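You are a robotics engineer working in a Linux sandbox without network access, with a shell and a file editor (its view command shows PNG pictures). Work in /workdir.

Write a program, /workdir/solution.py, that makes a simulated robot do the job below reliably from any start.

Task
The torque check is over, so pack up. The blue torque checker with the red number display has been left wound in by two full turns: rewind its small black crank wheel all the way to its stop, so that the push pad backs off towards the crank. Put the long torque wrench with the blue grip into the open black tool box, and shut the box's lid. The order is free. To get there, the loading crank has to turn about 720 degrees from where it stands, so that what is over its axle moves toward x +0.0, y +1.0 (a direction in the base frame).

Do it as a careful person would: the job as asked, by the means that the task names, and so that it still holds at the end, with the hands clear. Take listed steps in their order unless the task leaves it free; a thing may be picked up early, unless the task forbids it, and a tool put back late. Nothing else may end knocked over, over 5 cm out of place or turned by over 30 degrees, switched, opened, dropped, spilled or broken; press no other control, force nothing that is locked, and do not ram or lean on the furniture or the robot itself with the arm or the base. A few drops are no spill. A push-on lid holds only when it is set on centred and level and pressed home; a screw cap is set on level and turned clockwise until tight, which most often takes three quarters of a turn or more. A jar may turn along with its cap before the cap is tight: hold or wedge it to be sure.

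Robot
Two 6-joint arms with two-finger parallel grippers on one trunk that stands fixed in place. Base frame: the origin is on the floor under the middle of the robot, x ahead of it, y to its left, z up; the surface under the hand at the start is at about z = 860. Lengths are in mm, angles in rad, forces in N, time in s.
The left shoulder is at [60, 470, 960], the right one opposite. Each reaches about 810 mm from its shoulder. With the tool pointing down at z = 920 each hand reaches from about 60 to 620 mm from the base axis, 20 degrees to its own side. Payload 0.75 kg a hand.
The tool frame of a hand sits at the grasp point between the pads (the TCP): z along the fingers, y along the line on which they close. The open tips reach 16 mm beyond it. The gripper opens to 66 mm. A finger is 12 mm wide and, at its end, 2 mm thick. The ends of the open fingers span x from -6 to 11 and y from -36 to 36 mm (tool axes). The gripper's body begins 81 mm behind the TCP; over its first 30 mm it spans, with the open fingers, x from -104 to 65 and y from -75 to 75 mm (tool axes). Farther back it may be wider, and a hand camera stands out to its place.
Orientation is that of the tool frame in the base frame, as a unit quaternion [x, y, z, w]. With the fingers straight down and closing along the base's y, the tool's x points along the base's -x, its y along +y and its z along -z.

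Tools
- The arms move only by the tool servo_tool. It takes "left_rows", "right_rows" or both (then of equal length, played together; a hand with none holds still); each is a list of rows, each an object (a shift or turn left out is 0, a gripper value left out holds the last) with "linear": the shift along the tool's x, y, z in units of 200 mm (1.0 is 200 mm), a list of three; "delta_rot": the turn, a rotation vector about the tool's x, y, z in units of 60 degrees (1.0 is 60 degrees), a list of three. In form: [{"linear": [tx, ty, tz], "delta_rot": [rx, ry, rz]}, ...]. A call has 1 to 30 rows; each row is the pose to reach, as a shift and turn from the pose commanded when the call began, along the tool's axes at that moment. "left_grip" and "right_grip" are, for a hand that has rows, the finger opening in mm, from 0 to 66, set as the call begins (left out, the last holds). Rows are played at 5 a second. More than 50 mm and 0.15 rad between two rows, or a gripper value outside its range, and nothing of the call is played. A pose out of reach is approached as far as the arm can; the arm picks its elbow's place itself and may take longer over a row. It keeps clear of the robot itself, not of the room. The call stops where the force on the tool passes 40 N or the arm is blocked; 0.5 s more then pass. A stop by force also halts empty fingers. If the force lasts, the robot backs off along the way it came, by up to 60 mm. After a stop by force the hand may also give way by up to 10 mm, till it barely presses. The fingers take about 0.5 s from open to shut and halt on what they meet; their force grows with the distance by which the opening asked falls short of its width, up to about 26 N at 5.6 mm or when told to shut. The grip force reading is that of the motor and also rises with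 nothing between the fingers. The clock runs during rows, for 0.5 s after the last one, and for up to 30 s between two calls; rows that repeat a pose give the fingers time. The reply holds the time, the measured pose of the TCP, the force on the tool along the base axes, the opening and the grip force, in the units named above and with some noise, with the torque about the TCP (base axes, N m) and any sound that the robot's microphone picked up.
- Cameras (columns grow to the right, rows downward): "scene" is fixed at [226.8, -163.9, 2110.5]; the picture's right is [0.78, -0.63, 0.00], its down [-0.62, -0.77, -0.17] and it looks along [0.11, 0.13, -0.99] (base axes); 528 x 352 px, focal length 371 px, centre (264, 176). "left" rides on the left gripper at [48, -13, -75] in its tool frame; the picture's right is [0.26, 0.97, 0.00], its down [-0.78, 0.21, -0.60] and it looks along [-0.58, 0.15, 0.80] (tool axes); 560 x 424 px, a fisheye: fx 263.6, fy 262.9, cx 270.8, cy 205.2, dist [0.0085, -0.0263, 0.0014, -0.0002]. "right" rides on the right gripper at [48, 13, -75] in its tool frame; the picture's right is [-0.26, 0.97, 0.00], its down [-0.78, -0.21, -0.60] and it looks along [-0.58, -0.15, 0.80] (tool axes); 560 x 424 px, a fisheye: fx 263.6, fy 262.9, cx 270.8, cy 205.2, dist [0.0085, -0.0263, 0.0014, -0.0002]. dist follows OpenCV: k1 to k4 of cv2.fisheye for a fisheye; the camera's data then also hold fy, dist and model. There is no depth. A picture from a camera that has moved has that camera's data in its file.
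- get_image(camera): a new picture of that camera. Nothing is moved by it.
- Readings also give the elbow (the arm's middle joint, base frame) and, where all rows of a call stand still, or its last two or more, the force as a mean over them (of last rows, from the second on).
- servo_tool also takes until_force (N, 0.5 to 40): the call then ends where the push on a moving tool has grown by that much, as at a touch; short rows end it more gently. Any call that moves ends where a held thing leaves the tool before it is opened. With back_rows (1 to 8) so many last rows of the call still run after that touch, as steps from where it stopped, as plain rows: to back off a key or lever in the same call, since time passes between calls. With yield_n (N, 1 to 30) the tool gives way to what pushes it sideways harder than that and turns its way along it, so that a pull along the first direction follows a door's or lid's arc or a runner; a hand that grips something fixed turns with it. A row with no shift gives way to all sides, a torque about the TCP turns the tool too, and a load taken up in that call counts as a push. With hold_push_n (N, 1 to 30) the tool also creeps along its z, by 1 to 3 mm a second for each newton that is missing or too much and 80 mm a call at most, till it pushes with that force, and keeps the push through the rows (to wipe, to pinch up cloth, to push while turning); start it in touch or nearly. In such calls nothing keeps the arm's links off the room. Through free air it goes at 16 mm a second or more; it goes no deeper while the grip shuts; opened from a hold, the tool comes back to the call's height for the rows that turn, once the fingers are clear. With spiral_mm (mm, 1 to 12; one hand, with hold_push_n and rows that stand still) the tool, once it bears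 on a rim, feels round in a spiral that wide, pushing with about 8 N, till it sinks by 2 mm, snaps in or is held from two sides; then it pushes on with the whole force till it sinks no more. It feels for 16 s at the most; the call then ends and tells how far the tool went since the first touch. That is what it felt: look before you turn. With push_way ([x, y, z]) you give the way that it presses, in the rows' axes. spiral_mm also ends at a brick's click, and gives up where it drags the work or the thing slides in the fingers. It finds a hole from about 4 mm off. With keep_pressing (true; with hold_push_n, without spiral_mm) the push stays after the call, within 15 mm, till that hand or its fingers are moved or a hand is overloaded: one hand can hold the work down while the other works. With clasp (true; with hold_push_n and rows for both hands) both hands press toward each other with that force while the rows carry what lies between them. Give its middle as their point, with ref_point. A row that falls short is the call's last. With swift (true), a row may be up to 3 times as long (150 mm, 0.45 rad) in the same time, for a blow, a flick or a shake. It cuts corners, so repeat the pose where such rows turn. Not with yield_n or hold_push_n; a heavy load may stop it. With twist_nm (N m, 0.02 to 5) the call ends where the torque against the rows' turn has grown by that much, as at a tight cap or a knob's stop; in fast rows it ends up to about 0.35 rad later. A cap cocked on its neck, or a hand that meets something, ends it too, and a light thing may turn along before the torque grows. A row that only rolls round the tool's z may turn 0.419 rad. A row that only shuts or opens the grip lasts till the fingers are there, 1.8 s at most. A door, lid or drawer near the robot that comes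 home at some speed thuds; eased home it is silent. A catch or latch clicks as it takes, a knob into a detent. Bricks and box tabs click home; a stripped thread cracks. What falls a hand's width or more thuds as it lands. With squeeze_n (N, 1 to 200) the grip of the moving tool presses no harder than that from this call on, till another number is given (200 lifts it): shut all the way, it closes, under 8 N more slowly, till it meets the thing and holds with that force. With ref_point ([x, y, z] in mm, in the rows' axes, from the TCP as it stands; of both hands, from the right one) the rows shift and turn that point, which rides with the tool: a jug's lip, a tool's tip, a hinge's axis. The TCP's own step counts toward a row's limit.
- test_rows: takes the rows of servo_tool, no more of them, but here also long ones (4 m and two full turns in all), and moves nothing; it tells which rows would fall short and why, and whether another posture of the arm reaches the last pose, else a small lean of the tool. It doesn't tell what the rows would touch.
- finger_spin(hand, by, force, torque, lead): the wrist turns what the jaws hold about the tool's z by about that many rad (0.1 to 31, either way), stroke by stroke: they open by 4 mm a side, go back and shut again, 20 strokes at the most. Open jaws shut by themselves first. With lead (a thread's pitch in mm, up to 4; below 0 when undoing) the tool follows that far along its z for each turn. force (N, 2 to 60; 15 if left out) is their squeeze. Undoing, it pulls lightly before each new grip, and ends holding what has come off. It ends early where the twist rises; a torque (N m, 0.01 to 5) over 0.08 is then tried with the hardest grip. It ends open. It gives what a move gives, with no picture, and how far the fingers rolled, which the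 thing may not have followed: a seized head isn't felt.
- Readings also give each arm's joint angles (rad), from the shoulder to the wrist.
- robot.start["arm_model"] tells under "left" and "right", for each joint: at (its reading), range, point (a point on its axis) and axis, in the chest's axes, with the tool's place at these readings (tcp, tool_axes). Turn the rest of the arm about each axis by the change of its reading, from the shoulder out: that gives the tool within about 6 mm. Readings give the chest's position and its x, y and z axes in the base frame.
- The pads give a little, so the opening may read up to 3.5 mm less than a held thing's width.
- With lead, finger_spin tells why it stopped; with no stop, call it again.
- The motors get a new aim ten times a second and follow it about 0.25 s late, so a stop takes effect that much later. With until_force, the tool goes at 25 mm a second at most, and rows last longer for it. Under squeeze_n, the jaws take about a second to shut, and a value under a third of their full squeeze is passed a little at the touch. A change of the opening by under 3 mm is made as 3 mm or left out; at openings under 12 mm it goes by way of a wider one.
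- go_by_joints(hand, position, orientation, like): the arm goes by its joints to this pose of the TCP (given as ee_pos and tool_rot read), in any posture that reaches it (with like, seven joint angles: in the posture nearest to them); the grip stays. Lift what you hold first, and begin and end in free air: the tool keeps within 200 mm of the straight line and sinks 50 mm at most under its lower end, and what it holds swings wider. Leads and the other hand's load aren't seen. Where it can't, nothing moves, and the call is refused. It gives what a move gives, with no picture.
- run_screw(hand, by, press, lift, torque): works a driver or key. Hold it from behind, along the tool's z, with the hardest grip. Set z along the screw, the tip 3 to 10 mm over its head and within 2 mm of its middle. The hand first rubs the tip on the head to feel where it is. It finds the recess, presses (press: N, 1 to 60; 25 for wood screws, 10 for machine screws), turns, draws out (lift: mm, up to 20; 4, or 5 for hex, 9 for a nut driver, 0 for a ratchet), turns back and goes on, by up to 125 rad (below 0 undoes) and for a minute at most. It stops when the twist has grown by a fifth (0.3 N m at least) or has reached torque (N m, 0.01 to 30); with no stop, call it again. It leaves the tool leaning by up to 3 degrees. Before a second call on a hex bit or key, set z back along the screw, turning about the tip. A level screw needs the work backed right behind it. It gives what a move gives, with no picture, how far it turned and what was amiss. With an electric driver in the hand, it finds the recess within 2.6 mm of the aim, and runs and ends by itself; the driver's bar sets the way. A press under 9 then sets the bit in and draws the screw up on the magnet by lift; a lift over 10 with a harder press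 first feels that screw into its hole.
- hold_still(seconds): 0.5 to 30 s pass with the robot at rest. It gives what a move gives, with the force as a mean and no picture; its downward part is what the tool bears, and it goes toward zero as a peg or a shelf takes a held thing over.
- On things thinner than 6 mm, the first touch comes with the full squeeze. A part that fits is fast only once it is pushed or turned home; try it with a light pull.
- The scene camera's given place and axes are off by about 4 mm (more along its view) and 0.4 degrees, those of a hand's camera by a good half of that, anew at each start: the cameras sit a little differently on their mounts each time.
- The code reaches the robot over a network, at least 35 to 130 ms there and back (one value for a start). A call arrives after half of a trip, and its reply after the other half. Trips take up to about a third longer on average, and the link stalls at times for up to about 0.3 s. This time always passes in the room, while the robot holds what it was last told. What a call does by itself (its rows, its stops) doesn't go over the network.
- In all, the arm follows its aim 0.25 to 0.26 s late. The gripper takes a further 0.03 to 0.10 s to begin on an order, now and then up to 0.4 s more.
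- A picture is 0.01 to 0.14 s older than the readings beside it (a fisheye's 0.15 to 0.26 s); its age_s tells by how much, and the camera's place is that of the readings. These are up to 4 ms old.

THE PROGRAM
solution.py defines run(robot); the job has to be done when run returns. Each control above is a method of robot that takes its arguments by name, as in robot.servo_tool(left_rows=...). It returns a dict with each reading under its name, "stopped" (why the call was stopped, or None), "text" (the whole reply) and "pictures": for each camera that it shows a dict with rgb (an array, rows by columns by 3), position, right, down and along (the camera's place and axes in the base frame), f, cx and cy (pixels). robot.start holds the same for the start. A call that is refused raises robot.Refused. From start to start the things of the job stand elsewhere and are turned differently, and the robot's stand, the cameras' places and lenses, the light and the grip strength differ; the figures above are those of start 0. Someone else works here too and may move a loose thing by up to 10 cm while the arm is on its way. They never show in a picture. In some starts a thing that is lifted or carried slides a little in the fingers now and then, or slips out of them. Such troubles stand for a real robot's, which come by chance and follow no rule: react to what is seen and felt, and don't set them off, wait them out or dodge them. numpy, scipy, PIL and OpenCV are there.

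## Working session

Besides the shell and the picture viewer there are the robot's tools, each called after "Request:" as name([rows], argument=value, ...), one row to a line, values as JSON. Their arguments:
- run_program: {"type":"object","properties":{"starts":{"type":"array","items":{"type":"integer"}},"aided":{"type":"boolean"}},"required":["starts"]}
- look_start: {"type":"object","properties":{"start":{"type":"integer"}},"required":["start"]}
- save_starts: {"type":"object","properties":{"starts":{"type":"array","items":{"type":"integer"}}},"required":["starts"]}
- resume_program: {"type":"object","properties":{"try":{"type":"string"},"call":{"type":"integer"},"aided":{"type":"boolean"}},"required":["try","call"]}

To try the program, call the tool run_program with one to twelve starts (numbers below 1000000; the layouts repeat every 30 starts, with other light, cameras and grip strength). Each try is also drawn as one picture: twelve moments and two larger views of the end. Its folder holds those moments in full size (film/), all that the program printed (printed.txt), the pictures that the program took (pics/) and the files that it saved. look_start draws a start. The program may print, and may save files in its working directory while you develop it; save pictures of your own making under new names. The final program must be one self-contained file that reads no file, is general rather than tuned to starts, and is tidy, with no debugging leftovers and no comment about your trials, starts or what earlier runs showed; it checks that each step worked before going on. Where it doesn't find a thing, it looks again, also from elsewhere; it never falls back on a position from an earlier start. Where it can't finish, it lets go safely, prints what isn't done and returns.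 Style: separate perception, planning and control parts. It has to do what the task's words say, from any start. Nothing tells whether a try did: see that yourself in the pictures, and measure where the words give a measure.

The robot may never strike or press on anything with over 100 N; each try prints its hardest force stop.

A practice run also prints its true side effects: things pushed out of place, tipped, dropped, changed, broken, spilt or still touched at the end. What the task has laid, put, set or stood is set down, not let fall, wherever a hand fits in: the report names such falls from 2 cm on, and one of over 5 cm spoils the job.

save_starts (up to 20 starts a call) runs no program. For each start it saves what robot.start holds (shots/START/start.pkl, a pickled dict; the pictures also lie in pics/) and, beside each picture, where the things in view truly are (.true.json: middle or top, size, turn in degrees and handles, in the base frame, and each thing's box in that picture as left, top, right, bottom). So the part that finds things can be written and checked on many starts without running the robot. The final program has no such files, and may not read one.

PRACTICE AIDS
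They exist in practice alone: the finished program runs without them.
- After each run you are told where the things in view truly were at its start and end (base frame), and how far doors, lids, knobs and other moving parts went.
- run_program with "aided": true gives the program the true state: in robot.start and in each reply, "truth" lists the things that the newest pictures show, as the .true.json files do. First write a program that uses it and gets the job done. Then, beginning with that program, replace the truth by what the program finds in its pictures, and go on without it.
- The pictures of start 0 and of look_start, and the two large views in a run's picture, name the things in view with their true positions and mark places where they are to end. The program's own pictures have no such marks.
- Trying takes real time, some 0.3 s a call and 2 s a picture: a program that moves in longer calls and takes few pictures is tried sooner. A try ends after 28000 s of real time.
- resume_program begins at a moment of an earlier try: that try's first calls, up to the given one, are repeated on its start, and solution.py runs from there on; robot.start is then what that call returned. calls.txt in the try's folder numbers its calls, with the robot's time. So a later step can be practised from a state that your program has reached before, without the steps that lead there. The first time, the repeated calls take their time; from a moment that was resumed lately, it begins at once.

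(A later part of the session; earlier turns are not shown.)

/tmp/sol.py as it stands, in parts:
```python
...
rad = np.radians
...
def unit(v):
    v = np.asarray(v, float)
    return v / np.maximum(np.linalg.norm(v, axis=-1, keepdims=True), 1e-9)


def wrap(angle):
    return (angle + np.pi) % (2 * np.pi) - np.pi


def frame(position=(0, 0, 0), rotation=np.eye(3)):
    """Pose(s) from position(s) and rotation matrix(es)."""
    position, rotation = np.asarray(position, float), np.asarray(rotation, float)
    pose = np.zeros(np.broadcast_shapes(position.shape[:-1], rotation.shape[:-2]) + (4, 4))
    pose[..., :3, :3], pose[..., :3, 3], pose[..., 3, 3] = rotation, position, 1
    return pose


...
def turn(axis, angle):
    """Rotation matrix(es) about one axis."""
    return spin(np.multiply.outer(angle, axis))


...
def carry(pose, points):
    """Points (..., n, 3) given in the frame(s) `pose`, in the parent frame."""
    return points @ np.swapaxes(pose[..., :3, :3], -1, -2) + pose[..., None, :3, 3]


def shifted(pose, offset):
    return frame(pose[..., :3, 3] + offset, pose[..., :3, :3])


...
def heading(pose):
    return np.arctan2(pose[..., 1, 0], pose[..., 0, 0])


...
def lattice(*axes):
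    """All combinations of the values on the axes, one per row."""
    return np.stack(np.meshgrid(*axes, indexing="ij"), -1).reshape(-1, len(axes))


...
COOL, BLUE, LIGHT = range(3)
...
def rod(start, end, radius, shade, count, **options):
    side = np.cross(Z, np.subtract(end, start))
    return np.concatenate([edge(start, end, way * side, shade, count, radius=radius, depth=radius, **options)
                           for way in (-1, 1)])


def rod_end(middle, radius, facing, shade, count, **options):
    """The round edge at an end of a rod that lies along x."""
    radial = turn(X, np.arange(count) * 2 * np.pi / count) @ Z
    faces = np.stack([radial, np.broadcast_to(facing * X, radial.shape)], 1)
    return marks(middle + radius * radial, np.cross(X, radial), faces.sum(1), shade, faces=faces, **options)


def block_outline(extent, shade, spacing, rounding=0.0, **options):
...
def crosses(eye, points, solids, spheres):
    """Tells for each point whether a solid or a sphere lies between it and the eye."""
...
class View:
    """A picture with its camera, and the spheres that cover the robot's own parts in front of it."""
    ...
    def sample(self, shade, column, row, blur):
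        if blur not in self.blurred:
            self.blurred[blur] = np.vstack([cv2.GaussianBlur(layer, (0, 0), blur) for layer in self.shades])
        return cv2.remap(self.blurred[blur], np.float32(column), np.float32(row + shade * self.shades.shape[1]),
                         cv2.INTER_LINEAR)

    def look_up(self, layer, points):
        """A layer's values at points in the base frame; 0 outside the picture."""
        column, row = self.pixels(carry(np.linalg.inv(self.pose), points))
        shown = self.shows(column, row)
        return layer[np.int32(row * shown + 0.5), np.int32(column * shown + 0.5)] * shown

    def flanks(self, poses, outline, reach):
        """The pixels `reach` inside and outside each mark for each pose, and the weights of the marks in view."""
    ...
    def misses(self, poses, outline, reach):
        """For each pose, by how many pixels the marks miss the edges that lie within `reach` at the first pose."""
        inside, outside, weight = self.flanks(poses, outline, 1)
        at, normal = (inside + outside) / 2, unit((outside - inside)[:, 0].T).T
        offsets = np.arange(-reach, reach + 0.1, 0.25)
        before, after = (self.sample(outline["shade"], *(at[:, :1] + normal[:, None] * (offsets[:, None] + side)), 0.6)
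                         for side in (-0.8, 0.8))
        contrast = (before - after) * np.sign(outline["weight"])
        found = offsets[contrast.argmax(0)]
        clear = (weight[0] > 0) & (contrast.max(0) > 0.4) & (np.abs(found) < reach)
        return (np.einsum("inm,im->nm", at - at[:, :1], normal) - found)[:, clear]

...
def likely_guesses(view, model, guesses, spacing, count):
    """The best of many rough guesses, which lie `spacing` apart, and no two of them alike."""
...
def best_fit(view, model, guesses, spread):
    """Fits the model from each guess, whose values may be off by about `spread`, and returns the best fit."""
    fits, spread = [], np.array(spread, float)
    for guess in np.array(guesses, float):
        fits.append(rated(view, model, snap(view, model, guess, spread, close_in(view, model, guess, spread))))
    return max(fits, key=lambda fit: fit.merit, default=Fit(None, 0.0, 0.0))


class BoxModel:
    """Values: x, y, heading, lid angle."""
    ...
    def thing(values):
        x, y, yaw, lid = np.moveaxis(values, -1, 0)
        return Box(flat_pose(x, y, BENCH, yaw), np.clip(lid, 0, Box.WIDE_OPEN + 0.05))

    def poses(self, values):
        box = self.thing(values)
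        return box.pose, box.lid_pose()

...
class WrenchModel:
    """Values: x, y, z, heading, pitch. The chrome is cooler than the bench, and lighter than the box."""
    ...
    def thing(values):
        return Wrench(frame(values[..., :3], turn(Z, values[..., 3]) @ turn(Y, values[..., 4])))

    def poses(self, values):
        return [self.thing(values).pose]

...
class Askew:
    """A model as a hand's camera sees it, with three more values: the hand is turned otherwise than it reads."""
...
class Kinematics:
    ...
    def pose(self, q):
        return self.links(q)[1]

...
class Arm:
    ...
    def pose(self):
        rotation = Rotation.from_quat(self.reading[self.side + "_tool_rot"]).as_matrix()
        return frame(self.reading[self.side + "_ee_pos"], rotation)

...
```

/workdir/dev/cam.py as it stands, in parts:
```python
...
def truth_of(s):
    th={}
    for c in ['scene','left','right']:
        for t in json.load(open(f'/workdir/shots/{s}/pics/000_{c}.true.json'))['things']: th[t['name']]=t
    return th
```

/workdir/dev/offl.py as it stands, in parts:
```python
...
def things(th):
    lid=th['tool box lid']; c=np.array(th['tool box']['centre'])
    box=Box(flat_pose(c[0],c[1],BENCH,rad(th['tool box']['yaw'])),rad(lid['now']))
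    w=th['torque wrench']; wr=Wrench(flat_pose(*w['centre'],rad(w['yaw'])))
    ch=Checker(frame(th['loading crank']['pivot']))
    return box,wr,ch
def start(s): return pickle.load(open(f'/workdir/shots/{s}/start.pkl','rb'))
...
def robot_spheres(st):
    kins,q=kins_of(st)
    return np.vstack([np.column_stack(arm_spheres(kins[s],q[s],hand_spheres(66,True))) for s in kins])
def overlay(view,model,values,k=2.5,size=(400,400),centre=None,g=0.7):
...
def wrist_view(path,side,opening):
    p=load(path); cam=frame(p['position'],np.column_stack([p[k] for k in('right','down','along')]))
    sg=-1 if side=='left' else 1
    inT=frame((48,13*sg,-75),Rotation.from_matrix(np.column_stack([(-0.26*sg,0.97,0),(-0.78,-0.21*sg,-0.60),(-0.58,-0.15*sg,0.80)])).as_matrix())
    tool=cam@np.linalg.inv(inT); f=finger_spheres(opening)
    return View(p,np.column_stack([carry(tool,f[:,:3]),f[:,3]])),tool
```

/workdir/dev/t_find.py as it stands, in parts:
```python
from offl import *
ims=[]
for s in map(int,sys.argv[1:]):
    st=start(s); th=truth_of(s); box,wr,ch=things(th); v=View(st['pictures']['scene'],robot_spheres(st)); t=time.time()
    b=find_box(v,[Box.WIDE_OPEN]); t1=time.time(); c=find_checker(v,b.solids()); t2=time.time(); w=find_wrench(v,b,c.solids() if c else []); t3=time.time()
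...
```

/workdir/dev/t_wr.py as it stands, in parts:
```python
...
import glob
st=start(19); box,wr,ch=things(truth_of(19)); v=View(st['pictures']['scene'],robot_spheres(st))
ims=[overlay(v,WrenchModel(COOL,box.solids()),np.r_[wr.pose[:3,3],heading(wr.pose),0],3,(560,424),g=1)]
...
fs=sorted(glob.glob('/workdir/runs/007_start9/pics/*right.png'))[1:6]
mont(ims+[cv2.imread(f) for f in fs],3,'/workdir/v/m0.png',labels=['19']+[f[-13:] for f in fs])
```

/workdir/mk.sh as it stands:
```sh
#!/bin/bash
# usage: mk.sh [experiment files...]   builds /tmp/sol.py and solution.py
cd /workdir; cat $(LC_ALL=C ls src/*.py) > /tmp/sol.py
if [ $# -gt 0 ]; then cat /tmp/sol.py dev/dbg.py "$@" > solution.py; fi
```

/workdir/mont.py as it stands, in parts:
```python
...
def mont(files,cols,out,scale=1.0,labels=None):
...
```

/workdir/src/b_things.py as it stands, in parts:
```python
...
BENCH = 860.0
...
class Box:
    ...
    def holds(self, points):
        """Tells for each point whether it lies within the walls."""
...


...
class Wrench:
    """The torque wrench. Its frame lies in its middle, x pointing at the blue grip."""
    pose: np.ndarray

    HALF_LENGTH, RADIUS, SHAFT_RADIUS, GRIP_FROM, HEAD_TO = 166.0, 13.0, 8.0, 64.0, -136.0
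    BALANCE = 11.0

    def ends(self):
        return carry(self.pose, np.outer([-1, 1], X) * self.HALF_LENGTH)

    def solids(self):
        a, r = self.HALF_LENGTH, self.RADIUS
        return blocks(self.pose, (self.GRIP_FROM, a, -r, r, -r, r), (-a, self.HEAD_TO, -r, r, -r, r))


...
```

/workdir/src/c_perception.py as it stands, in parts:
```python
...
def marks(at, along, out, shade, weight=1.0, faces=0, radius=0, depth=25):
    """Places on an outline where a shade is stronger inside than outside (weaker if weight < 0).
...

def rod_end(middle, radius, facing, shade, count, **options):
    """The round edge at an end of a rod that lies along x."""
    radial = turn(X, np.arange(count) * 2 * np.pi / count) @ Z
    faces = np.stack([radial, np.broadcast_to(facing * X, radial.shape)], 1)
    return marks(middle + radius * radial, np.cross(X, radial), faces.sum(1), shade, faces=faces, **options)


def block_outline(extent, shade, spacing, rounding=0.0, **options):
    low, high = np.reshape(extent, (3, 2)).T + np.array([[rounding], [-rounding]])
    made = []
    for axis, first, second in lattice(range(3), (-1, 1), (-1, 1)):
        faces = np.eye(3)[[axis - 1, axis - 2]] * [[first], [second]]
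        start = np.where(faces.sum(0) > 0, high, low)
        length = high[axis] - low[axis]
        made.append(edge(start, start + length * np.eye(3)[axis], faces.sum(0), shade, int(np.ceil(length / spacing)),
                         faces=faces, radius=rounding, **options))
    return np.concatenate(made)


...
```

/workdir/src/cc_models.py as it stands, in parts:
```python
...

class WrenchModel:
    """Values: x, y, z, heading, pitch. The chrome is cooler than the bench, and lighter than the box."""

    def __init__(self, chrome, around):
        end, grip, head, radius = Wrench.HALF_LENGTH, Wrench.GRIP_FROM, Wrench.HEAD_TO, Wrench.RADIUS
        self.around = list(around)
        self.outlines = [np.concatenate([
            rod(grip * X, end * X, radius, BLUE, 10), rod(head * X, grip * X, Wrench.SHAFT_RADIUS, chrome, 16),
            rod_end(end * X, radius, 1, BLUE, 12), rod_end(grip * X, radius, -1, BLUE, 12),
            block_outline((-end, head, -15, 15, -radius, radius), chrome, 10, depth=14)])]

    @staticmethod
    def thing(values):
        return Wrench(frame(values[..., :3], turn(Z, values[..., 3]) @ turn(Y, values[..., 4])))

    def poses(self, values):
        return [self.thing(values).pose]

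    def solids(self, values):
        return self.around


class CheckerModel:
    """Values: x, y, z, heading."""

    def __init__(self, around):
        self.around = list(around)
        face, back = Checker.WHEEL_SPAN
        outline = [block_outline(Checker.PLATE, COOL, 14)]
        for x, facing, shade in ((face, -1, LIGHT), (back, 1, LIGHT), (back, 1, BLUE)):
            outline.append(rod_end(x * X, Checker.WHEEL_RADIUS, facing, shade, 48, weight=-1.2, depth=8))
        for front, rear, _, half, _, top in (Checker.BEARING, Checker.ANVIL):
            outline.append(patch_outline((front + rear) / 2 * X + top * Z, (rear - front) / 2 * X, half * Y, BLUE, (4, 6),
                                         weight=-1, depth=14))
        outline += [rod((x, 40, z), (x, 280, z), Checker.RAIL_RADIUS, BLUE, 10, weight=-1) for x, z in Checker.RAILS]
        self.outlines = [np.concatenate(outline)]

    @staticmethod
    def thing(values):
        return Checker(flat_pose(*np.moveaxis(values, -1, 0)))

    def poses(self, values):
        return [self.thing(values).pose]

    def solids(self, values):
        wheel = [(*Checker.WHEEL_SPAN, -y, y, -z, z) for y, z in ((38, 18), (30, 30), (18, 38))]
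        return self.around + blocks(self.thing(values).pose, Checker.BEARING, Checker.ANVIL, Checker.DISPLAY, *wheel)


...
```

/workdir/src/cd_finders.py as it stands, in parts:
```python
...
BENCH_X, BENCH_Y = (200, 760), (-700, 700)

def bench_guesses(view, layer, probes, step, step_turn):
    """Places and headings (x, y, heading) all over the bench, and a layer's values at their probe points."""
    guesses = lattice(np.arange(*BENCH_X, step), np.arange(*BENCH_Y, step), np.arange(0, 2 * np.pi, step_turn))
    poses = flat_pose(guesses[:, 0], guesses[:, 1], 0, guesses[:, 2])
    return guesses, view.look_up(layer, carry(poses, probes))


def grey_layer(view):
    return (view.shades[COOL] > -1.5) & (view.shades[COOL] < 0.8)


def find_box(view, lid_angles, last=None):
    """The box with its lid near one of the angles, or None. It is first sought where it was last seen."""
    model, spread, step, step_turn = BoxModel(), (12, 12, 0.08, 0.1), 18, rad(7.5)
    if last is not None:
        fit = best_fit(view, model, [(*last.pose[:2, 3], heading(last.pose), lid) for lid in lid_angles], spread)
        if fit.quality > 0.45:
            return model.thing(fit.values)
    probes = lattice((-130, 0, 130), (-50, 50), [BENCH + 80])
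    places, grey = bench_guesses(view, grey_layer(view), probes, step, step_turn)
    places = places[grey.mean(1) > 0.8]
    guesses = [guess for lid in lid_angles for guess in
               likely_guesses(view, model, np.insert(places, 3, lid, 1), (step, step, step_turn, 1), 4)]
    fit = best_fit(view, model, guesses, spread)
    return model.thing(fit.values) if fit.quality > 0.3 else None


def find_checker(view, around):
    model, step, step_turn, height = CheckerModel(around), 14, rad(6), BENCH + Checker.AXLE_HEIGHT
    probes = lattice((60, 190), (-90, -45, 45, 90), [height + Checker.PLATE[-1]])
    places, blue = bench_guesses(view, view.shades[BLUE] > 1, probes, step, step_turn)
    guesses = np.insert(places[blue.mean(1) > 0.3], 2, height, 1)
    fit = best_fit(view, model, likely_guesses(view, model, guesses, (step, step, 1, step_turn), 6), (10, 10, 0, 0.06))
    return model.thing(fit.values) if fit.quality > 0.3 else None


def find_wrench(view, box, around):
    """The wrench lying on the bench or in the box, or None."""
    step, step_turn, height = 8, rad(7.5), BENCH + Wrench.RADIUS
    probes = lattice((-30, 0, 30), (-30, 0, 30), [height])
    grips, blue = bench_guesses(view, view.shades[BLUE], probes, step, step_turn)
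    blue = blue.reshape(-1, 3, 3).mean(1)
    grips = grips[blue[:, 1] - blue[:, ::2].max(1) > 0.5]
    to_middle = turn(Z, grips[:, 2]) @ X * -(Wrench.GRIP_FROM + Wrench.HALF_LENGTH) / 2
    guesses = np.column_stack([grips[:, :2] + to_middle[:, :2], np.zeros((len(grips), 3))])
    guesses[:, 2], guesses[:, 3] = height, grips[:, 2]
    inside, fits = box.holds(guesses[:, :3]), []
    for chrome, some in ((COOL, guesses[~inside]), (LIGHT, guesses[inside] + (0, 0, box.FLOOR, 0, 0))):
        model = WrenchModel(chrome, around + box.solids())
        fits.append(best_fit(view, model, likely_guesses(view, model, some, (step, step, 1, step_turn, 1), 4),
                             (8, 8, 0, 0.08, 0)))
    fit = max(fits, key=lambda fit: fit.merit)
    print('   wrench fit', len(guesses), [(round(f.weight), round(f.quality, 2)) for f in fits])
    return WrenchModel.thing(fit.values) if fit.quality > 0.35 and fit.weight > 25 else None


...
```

```bash
cd /workdir && python3 - <<'EOF'
p='src/cd_finders.py'; s=open(p).read()
a=s.index('def bench_guesses'); b=s.index('def grey_layer')
s=s[:a]+'''def bench_guesses(view, layer, probes, suits, step, step_turn):
    """The places and headings (x, y, heading) on the bench where a layer's values at the probe points suit."""
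    cells, guesses = lattice(np.arange(*BENCH_X, step), np.arange(*BENCH_Y, step), [0]), []
    for yaw in np.arange(0, 2 * np.pi, step_turn):
        values = view.look_up(layer, cells[:, None] + probes @ turn(Z, yaw).T)
        guesses.append(cells[suits(values)] + yaw * Z)
    return np.vstack(guesses)


'''+s[b:]
s=s.replace('''    places, grey = bench_guesses(view, grey_layer(view), probes, step, step_turn)
    places = places[grey.mean(1) > 0.8]
''','''    places = bench_guesses(view, grey_layer(view), probes, lambda grey: grey.mean(1) > 0.8, step, step_turn)
''')
s=s.replace('''    places, blue = bench_guesses(view, view.shades[BLUE] > 1, probes, step, step_turn)
    guesses = np.insert(places[blue.mean(1) > 0.3], 2, height, 1)
    fit = best_fit(view, model, likely_guesses(view, model, guesses, (step, step, 1, step_turn), 6), (10, 10, 0, 0.06))
''','''    places = bench_guesses(view, view.shades[BLUE] > 1, probes, lambda blue: blue.mean(1) > 0.3, step, step_turn)
    guesses = likely_guesses(view, model, np.insert(places, 2, height, 1), (step, step, 1, step_turn), 6)
    fit = best_fit(view, model, guesses, (10, 10, 0, 0.06))
''')
a=s.index('    step, step_turn, height = 8'); b=s.index('    inside, fits =')
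s=s[:a]+'''    step, step_turn, height = 7, rad(6), BENCH + Wrench.RADIUS
    on_grip, beside_grip = [(90, 0), (140, 0)], [(90, -32), (90, 32), (140, -32), (140, 32), (35, 0), (195, 0)]
    places = bench_guesses(view, view.shades[BLUE], np.insert(on_grip + beside_grip, 2, height, 1),
                           lambda blue: blue[:, :2].max(1) > 2 * blue[:, 2:].max(1) + 0.6, step, step_turn)
    guesses = np.insert(places, [2, 3], (height, 0), 1)
'''+s[b:]
s+='''

def sight_wrench(view, tool, wrench, box):
    """A lying wrench where the arm's readings would have it, or None if it is not near the expected place."""
    chrome = LIGHT if box.holds(wrench.pose[None, :3, 3])[0] else COOL
    model, offsets = Askew(WrenchModel(chrome, []), tool), np.arange(-30, 31, 5)
    guesses = lattice(offsets, offsets, (-12, 0, 12), rad(np.arange(-9, 10, 3)), [0], [0], [0], [0])
    guesses[:, :4] += (*wrench.pose[:3, 3], heading(wrench.pose))
    guesses = likely_guesses(view, model, guesses, (5, 5, 4, rad(3), 1, 1, 1, 1), 4)
    fit = best_fit(view, model, guesses, (8, 8, 8, 0.05, 0.06, 0, 0, 0))
    print('   sight', round(fit.weight), round(fit.quality, 2))
    return WrenchModel.thing(fit.values) if fit.quality > 0.35 and fit.weight > 20 else None
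'''
open(p,'w').write(s)
EOF
./mk.sh; cd dev; cat > t_cal4.py <<'EOF'
from offl import *
D=dict(end=166,grip=64,gr=12.5,sr=8,head=-136,hend=-166,hy=15)
keys=list(D)
def outl(d,chrome):
    o=block_outline((d['hend'],d['head'],-d['hy'],d['hy'],-13,13),chrome,1e9,depth=14); L=(d['head']-d['hend'],2*d['hy'],26); out=[]
    for m in o:
        ax=int(np.argmax(np.abs(m['along']))); n=3; mm=np.repeat(m[None],n); mm['at'][:,ax]+=((np.arange(n)+.5)/n-.5)*L[ax]; out.append(mm)
    return np.concatenate(out+[rod(d['grip']*X,d['end']*X,d['gr'],BLUE,10),rod(d['head']*X,d['grip']*X,d['sr'],chrome,16),rod_end(d['end']*X,d['gr'],1,BLUE,12),rod_end(d['grip']*X,d['gr'],-1,BLUE,12)])
class M(WrenchModel):
    def __init__(s,d): s.outlines=[outl(d,COOL)]; s.around=[]
V=[]
for path,w in [('007_start0/pics/052',None),('007_start0/pics/055',None),('007_start9/pics/006',(441,-108,177)),('007_start9/pics/011',(441,-108,177)),('007_start5/pics/007',None),('007_start5/pics/011',None)]:
    v,tool=wrist_view(f'/workdir/runs/{path}_right.png','right',46); s=int(path.split('start')[1].split('/')[0]); box,wr,ch=things(truth_of(s))
    f=sight_wrench(v,tool,wr,box); print(path,f.pose[:3,3]-wr.pose[:3,3],np.degrees(wrap(heading(f.pose)-heading(wr.pose))),np.degrees(f.pose[2,0]))
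    V.append((v,np.r_[f.pose[:3,3],heading(f.pose),-np.arcsin(f.pose[2,0])],np.array([8,8,8,.1,.1]),None))
for s in range(20):
    st=start(s); box,wr,ch=things(truth_of(s)); v=View(st['pictures']['scene'],robot_spheres(st))
    b=best_fit(v,BoxModel(),[(*box.pose[:2,3],heading(box.pose),box.lid)],(8,8,.01,.01)).values[:2]-box.pose[:2,3]
    V.append((v,np.r_[wr.pose[:2,3]+b,873,heading(wr.pose),0],np.array([2.5,2.5,0,.02,0]),s))
d=np.array([D[k] for k in keys],float); P=np.array([best_fit(v,M(D),[g],sp).values for v,g,sp,_ in V])
C=(P-np.array([x[1] for x in V]))/np.maximum(np.array([x[2] for x in V]),1e-9); K=5
for R in (6,4,4,3,3,2.5,2.5,2,2,2):
    dd=dict(zip(keys,d)); o=outl(dd,COOL); os_=[outl(dict(zip(keys,d+0.05*e)),COOL) for e in np.eye(len(d))]
    n=len(d)+C.size; H=np.eye(n); H[:len(d),:len(d)]*=0.05; gr=np.r_[np.zeros(len(d)),C.ravel()]; tot=[]
    for i,(v,g,sp,_) in enumerate(V):
        m=M(dd); val=g+C[i]*sp; T=m.poses(val+np.vstack([np.zeros(K),0.01*np.eye(K)])*sp)[0]
        eye=v.pose[:3,3]; p=carry(T[0],o['at']); ok=~crosses(eye,p,[],v.robot_spheres); r=R if v.fisheye else min(R,2)
        i0,o0,w=v.flanks(T,o[ok],1); at=(i0+o0)/2; nn=unit((o0-i0)[:,0].T).T
        at=np.concatenate([at]+[sum(v.flanks(T[:1],x[ok],1)[:2])/2 for x in os_],1)
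        off=np.arange(-r,r+.1,.25); S=lambda e: v.sample(o['shade'][ok],*(at[:,:1]+nn[:,None]*(off[:,None]+e)),0.6)
        c=(S(-.8)-S(.8))*np.sign(o['weight'][ok]); fd=off[c.argmax(0)]; cl=(w[0]>0)&(c.max(0)>.4)&(np.abs(fd)<r)
        ms=(np.einsum('inm,im->nm',at-at[:,:1],nn)-fd)[:,cl]; J=np.zeros((n,cl.sum())); J[:len(d)]=(ms[K+1:]-ms[0])/.05; J[len(d)+K*i:][:K]=(ms[1:K+1]-ms[0])/.01
        W=J/(1+(3*ms[0]/r)**2); H+=W@J.T; gr+=W@ms[0]; tot+=list(ms[0])
    st=-np.linalg.solve(H,gr); d+=st[:len(d)]; C+=st[len(d):].reshape(-1,K)
print(R,len(tot),np.median(np.abs(tot)).round(2),{k:round(x,1) for k,x in zip(keys,d.tolist())},flush=True)
P=C*np.array([x[2] for x in V]); print(np.c_[P[:6,:3],np.degrees(P[:6,3:])].round(1)); print(np.degrees(P[6:,3]).round(1))
mont([overlay(V[i][0],M(dict(zip(keys,d))),V[i][1]+P[i],1.3,(400,480),(270,170),1) for i in range(6)]+[overlay(V[i][0],M(dict(zip(keys,d))),V[i][1]+P[i],4,(400,480),None,1) for i in (6,8)],4,'/workdir/v/m0.png')
EOF
python3 t_cal4.py
```

```text
   sight 66 0.62
007_start0/pics/052 [ 32.25   7.69 -44.24] -0.5451165408892433 5.165173796091003
   sight 61 0.66
007_start0/pics/055 [ 36.88   6.49 -44.05] -0.4099381770223548 5.664435392105478
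   sight 62 0.63
007_start9/pics/006 [  9.64  -3.4  -47.39] -7.67956561184187 0.4746015737196934
   sight 67 0.6
007_start9/pics/011 [ 22.   -17.02 -33.01] -8.820906643885108 2.8756217912527675
   sight 53 0.5
007_start5/pics/007 [ 64.99   7.65 -11.42] 0.3372722311362837 5.309011509733742
   sight 56 0.61
007_start5/pics/011 [ 35.23   6.57 -20.06] 2.906094829876915 -4.021154599401026
2 1863 0.25 {'end': 161.9, 'grip': 60.4, 'gr': 9.5, 'sr': 6.4, 'head': -138.9, 'hend': -160.9, 'hy': 11.4}
[[-17.8   0.2  18.    0.1  -2.2]
 [-19.9   0.3  23.6  -0.1   2.3]
 [ -5.9   0.4  10.8   0.6  -1.2]
 [-21.7   2.1  24.    0.8  -4.6]
 [  0.7   1.1  -0.5  -0.1   0.8]
 [-12.4  -0.2  11.9  -0.   -2.4]]
[-0.3  0.1 -0.1 -0.6 -0.   0.   0.   0.1  0.9 -0.4  0.3  0.2  0.5 -0.   0.3 -0.3  0.3 -0.2  0.1 -0.1]
```

View /workdir/v/m0.png

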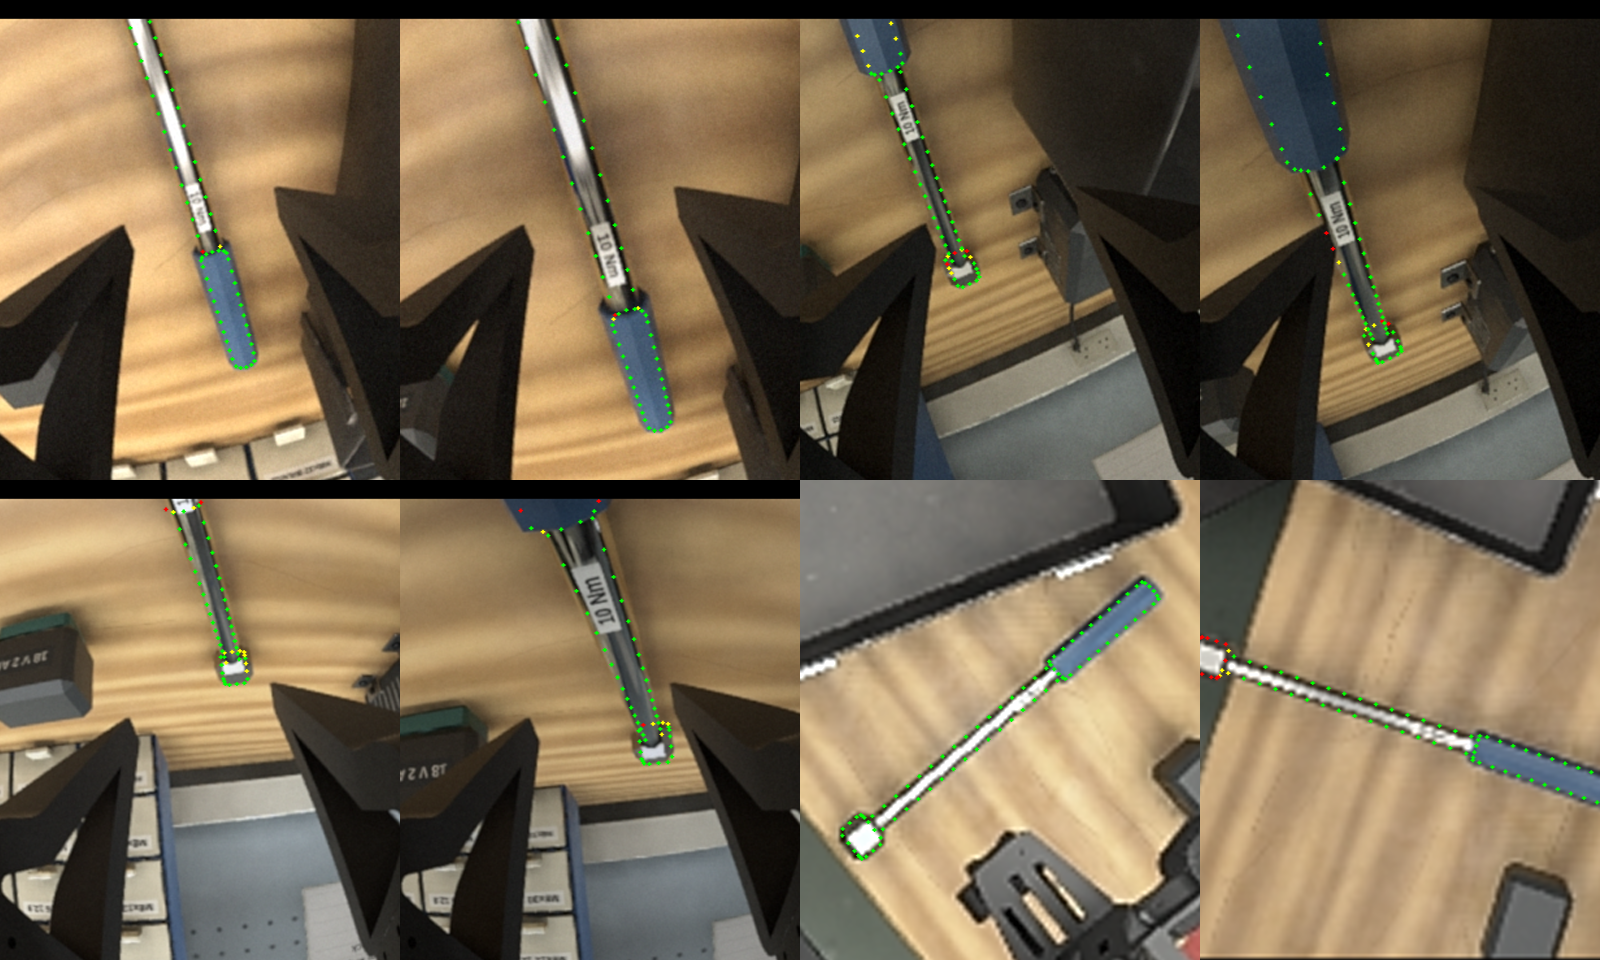

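```bash
cd /workdir && python3 - <<'EOF'
p='src/cc_models.py'; s=open(p).read()
a=s.index('class WrenchModel'); b=s.index('class CheckerModel')
s=s[:a]+'''class WrenchModel:
    """Values: x, y, z, heading and pitch in the frame `base`.

    The chrome is cooler than the bench and lighter than the box. The flanks mirror the ground, so they look slim.
    """

    def __init__(self, chrome, around=(), base=np.eye(4)):
        self.around, self.base = list(around), base
        end, grip, head, radius = Wrench.HALF_LENGTH - 2, Wrench.GRIP_FROM, Wrench.HEAD_TO, Wrench.RADIUS - 2
        self.outlines = [np.concatenate([
            rod(grip * X, end * X, radius, BLUE, 10), rod(head * X, grip * X, Wrench.SHAFT_RADIUS - 1, chrome, 16),
            rod_end(end * X, radius, 1, BLUE, 12), rod_end(grip * X, radius, -1, BLUE, 24),
            block_outline((-end, head, -13, 13, -13, 13), chrome, 10, depth=14)])]

    def thing(self, values):
        return Wrench(self.base @ frame(values[..., :3], turn(Z, values[..., 3]) @ turn(Y, values[..., 4])))

    def poses(self, values):
        return [self.thing(values).pose]

    def solids(self, values):
        return self.around


'''+s[b:]
open(p,'w').write(s)
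p='src/b_things.py'; s=open(p).read()
s=s.replace('166.0, 13.0, 8.0, 64.0, -136.0','166.0, 13.0, 8.0, 59.0, -138.0')
open(p,'w').write(s)
p='src/cd_finders.py'; s=open(p).read()
s=s.replace("return WrenchModel.thing(fit.values) if fit.quality > 0.35 and fit.weight > 25","return model.thing(fit.values) if fit.quality > 0.35 and fit.weight > 35")
a=s.index('def sight_wrench')
s=s[:a]+'''def sight_lying_wrench(view, wrench, chrome):
    """A lying wrench where the arm's readings would have it, or None if it is not near the expected place."""
    model, offsets, turns = WrenchModel(chrome, base=wrench.pose), np.arange(-36, 37, 6), rad(np.arange(-12, 13, 3))
    guesses = likely_guesses(view, model, lattice(offsets, offsets, [0], turns, turns[1::3]), (6, 6, 1, rad(3), 1), 4)
    fit = best_fit(view, model, guesses, (8, 8, 0, 0.05, 0.06))
    print('   sight', round(fit.weight), round(fit.quality, 2), fit.values)
    return model.thing(fit.values * (1, 1, 1, 1, 0)) if fit.quality > 0.35 and fit.weight > 25 else None


def sight_held_wrench(view, wrench):
    """The wrench between the fingers, where it may have slid or swung; or None."""
    model = WrenchModel(LIGHT, base=wrench.pose)
    model.outlines = [outline[outline["shade"] == BLUE] for outline in model.outlines]
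    guesses = lattice(np.arange(-40, 41, 4), [0], [0], [0], rad(np.arange(-30, 31, 4)))
    fit = best_fit(view, model, likely_guesses(view, model, guesses, (4, 1, 1, 1, rad(4)), 3), (6, 1.5, 0, 0.02, 0.08))
    print('   held', round(fit.weight), round(fit.quality, 2), fit.values)
    return model.thing(fit.values * (1, 0, 0, 0, 1)) if fit.quality > 0.4 and fit.weight > 6 else None
'''
open(p,'w').write(s)
EOF
./mk.sh; cd dev; cat > t_wr.py <<'EOF'
from offl import *
ims=[]
for path in ['007_start0/pics/052','007_start0/pics/055','007_start9/pics/006','007_start9/pics/011','007_start5/pics/007','007_start5/pics/011']:
    v,tool=wrist_view(f'/workdir/runs/{path}_right.png','right',46); s=int(path.split('start')[1].split('/')[0]); box,wr,ch=things(truth_of(s))
    f=sight_lying_wrench(v,wr,COOL); print(path,(np.linalg.inv(wr.pose)@tool)[:3,3])
for path in ['007_start0/pics/061','007_start0/pics/065','007_start0/pics/070','007_start5/pics/018','007_start5/pics/024']:
    v,tool=wrist_view(f'/workdir/runs/{path}_right.png','right',16); s=int(path.split('start')[1].split('/')[0]); box,wr,ch=things(truth_of(s))
    if '061' in path or '018' in path:
        g=np.linalg.inv(wr.pose)@shifted(tool,-110*Z); print(g[:3,3],g[:3,2])
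    w=Wrench(tool@np.linalg.inv(g)); f=sight_held_wrench(v,w)
    ims.append(overlay(v,WrenchModel(LIGHT,base=(f or w).pose),np.zeros(5),1,(400,424),(270,212),0.8))
mont(ims,5,'/workdir/v/m0.png')
EOF
python3 t_wr.py; grep -E '^(hover|down|shut|up|over)' ../runs/007_start[05]/log.txt | cut -c1-190;  python3 t_find.py 19 2 12 | cut -c1-150
```

```text
   sight 63 0.62 [10.36  8.63  0.   -0.02  0.05]
007_start0/pics/052 [ -4.04   3.13 114.99]
   sight 61 0.54 [12.31  8.36  0.   -0.02  0.08]
007_start0/pics/055 [-0.99  4.36 45.81]
   sight 67 0.56 [15.39  4.51  0.   -0.12 -0.18]
007_start9/pics/006 [ 42.53   1.87 114.19]
   sight 68 0.46 [ 9.68 15.63  0.   -0.13 -0.17]
007_start9/pics/011 [43.29  2.52 44.6 ]
   sight 59 0.49 [-53.44   4.28   0.     0.    -0.12]
007_start5/pics/007 [  1.72   1.1  116.64]
   sight 60 0.52 [-12.47  -3.52   0.     0.03  -0.02]
007_start5/pics/011 [ 2.84  1.3  45.07]
[-1.45  3.88  5.3 ] [ 0.    0.12 -0.99]
   held 37 0.69 [22.43  5.14  0.   -0.01  0.03]
   held 38 0.61 [18.62  3.9   0.   -0.    0.  ]
   held 38 0.43 [16.56  2.25  0.   -0.01  0.01]
[2.35 2.6  3.88] [-0.64  0.11 -0.76]
   held 22 0.26 [-9.3  -1.83  0.    0.05  0.01]
   held 21 0.34 [-11.14   1.26   0.     0.02   0.02]
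../runs/007_start0/log.txt:hover t 65.7 p [ 410.4 -416.   988.5] lag [-0.7 -0.4 -7.1] o 46.2 F [ 0.5  0.9 -5.2] W [412.0, -415.0, 873.0] -1.0 0 [860.0, 886.0] lid 105.0 [447.0, -216.0] []
../runs/007_start0/log.txt:down t 68.8 p [ 412.5 -415.   880.9] lag [ 2.4 -0.   5.2] o 46.2 F [2.8 1.5 6.7] W [412.0, -415.0, 873.0] -1.0 0 [860.0, 886.0] lid 105.0 [447.0, -216.0] []
../runs/007_start0/log.txt:shut t 70.6 p [ 412.1 -415.3  880.2] lag [ 2.  -0.3  4.5] o 15.4 F [-0.7 -0.4  6.7] W [412.0, -414.0, 873.0] -1.0 0 [860.0, 886.0] lid 105.0 [447.0, -216.0] []
../runs/007_start0/log.txt:up t 73.5 p [ 413.  -415.3  988.8] lag [ -1.6  -1.8 -14.2] o 15.4 F [ 7.6 -0.2 -8.7] W [413.0, -415.0, 981.0] -1.0 1 [967.0, 996.0] lid 105.0 [447.0, -216.0] []
../runs/007_start0/log.txt:over t 78.2 p [ 446.2 -214.9 1042.8] lag [-0.9 -0.9 -6.1] o 15.4 F [-16.3 -11.3 -11.9] W [447.0, -218.0, 1035.0] -18.0 9 [1015.0, 1056.0] lid 105.0 [447.0, -216.0]
../runs/007_start5/log.txt:hover t 7.0 p [ 511.6 -233.3  989.4] lag [ -2.2  -0.6 -21.5] o 46.1 F [-1.1  0.7 -9. ] W [514.0, -233.0, 873.0] -168.0 0 [860.0, 886.0] lid 105.0 [464.0, 134.0] []
../runs/007_start5/log.txt:down t 10.8 p [ 508.9 -232.8  881. ] lag [2.8 0.3 7. ] o 46.1 F [-0.3  2.8  8.9] W [514.0, -233.0, 873.0] -168.0 0 [860.0, 886.0] lid 105.0 [464.0, 134.0] []
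../runs/007_start5/log.txt:shut t 12.2 p [ 508.4 -231.7  880.4] lag [2.3 1.4 6.4] o 15.4 F [1.5 1.8 8.8] W [514.0, -237.0, 873.0] -168.0 0 [860.0, 886.0] lid 105.0 [464.0, 134.0] []
../runs/007_start5/log.txt:up t 15.9 p [ 511.7 -234.5  987.2] lag [ -0.9  -1.  -29.8] o 15.4 F [ -0.1  -0.7 -14.3] W [518.0, -238.0, 980.0] -168.0 1 [963.0, 997.0] lid 105.0 [464.0, 134.0] [
../runs/007_start5/log.txt:over t 26.8 p [ 473.2  114.8 1095.4] lag [0. 0. 0.] o 15.4 F [7.9 8.4 4.3] W [480.0, 118.0, 1103.0] -103.0 25 [1022.0, 1185.0] lid 105.0 [464.0, 134.0] ['stops so 
   wrench fit 3389 [(88, np.float64(0.54)), (86, np.float64(0.19))]
19 box [ 4.7 -0.2 -0.3] 105 q0.70 chk [ 9.3  0.9 -0.3] w231 q0.61 wr [3.8 1.2 0.4] t 1.0 1.8 0.8 [([4.0, -1.0], [66.0, 36.0])]
   wrench fit 6672 [(88, np.float64(0.53)), (88, np.float64(0.16))]
2 box [-1.5  0.9  0.1] 105 q0.61 chk [ 2.5  0.5 -0.3] w240 q0.64 wr [-4.1  0.2 -0.2] t 0.9 1.9 0.9 [([82.0, 397.0], [192.0, 156.0]), ([-2.0, 7.0], [48
   wrench fit 3702 [(80, np.float64(0.59)), (0, 0.0)]
12 box [ 5.  -2.3  0.1] 105 q0.67 chk [ 7.1 -2.4  0.2] w243 q0.59 wr [ 5.6 -5.9 -0.5] t 1.2 1.6 0.6 [([11.0, -6.0], [60.0, 48.0])]
```

View /workdir/v/m0.png

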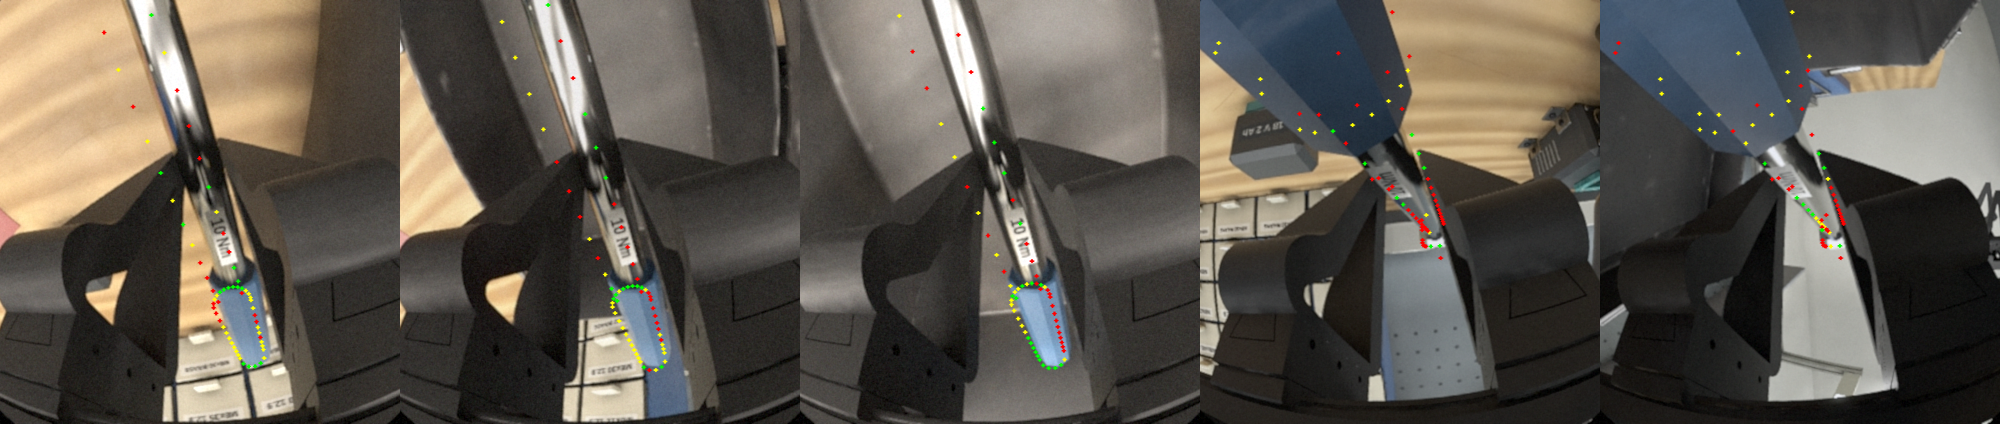

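```bash
cd /workdir && python3 - <<'EOF'
p='src/c_perception.py'; s=open(p).read()
a=s.index('def rod_end'); b=s.index('def block_outline')
s=s[:a]+'''def rod_end(middle, radius, facing, shade, count, with_face=True, **options):
    """The round edge at an end of a rod that lies along x; the shade may or may not cover the end's face."""
    radial = turn(X, np.arange(count) * 2 * np.pi / count) @ Z
    faces = np.stack([radial, np.broadcast_to(facing * X if with_face else -Z, radial.shape)], 1)
    return marks(middle + radius * radial, np.cross(X, radial), facing * X + with_face * radial, shade,
                 faces=faces, **options)


'''+s[b:]
open(p,'w').write(s)
p='src/cc_models.py'; s=open(p).read()
s=s.replace("rod_end(end * X, radius, 1, BLUE, 12), rod_end(grip * X, radius, -1, BLUE, 24),","rod_end(end * X, radius, 1, BLUE, 12, False), rod_end(grip * X, radius, -1, BLUE, 24, False),").replace("Wrench.HEAD_TO, Wrench.RADIUS - 2","Wrench.HEAD_TO, Wrench.RADIUS - 0.5")
open(p,'w').write(s)
EOF
sed -i 's/166.0, 13.0, 8.0, 59.0/166.0, 13.0, 8.0, 57.0/' src/b_things.py; ./mk.sh; cd dev; sed -i "s/        g=np.linalg.inv(wr.pose)@shifted(tool,-110\*Z); print/        g=np.linalg.inv(flat_pose(*((413,-415,981,rad(-1)) if s==0 else (518,-238,980,rad(-168)))))@tool; g[1,3]=0; print/" t_wr.py; python3 t_wr.py
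```

```text
   sight 60 0.49 [ 0.55  8.87  0.   -0.02  0.16]
007_start0/pics/052 [ -4.04   3.13 114.99]
   sight 56 0.42 [-2.12  8.71  0.   -0.02  0.19]
007_start0/pics/055 [-0.99  4.36 45.81]
   sight 65 0.52 [17.06  2.88  0.   -0.13 -0.17]
007_start9/pics/006 [ 42.53   1.87 114.19]
   sight 68 0.45 [12.18 15.48  0.   -0.12 -0.16]
007_start9/pics/011 [43.29  2.52 44.6 ]
   sight 57 0.47 [-50.43   2.63   0.    -0.01  -0.11]
007_start5/pics/007 [  1.72   1.1  116.64]
   sight 58 0.48 [-9.27 -3.62  0.    0.02 -0.01]
007_start5/pics/011 [ 2.84  1.3  45.07]
[-0.45  0.    7.3 ] [-0.    0.12 -0.99]
   held 35 0.52 [-3.43  2.16  0.    0.    0.02]
   held 36 0.56 [-0.74  1.77  0.    0.    0.06]
   held 35 0.66 [-9.02  2.02  0.    0.   -0.04]
[5.22 0.   6.88] [-0.64  0.11 -0.76]
   held 21 0.3 [-7.96  1.83  0.   -0.02  0.01]
   held 21 0.36 [-7.45 -1.75  0.    0.03  0.01]
```

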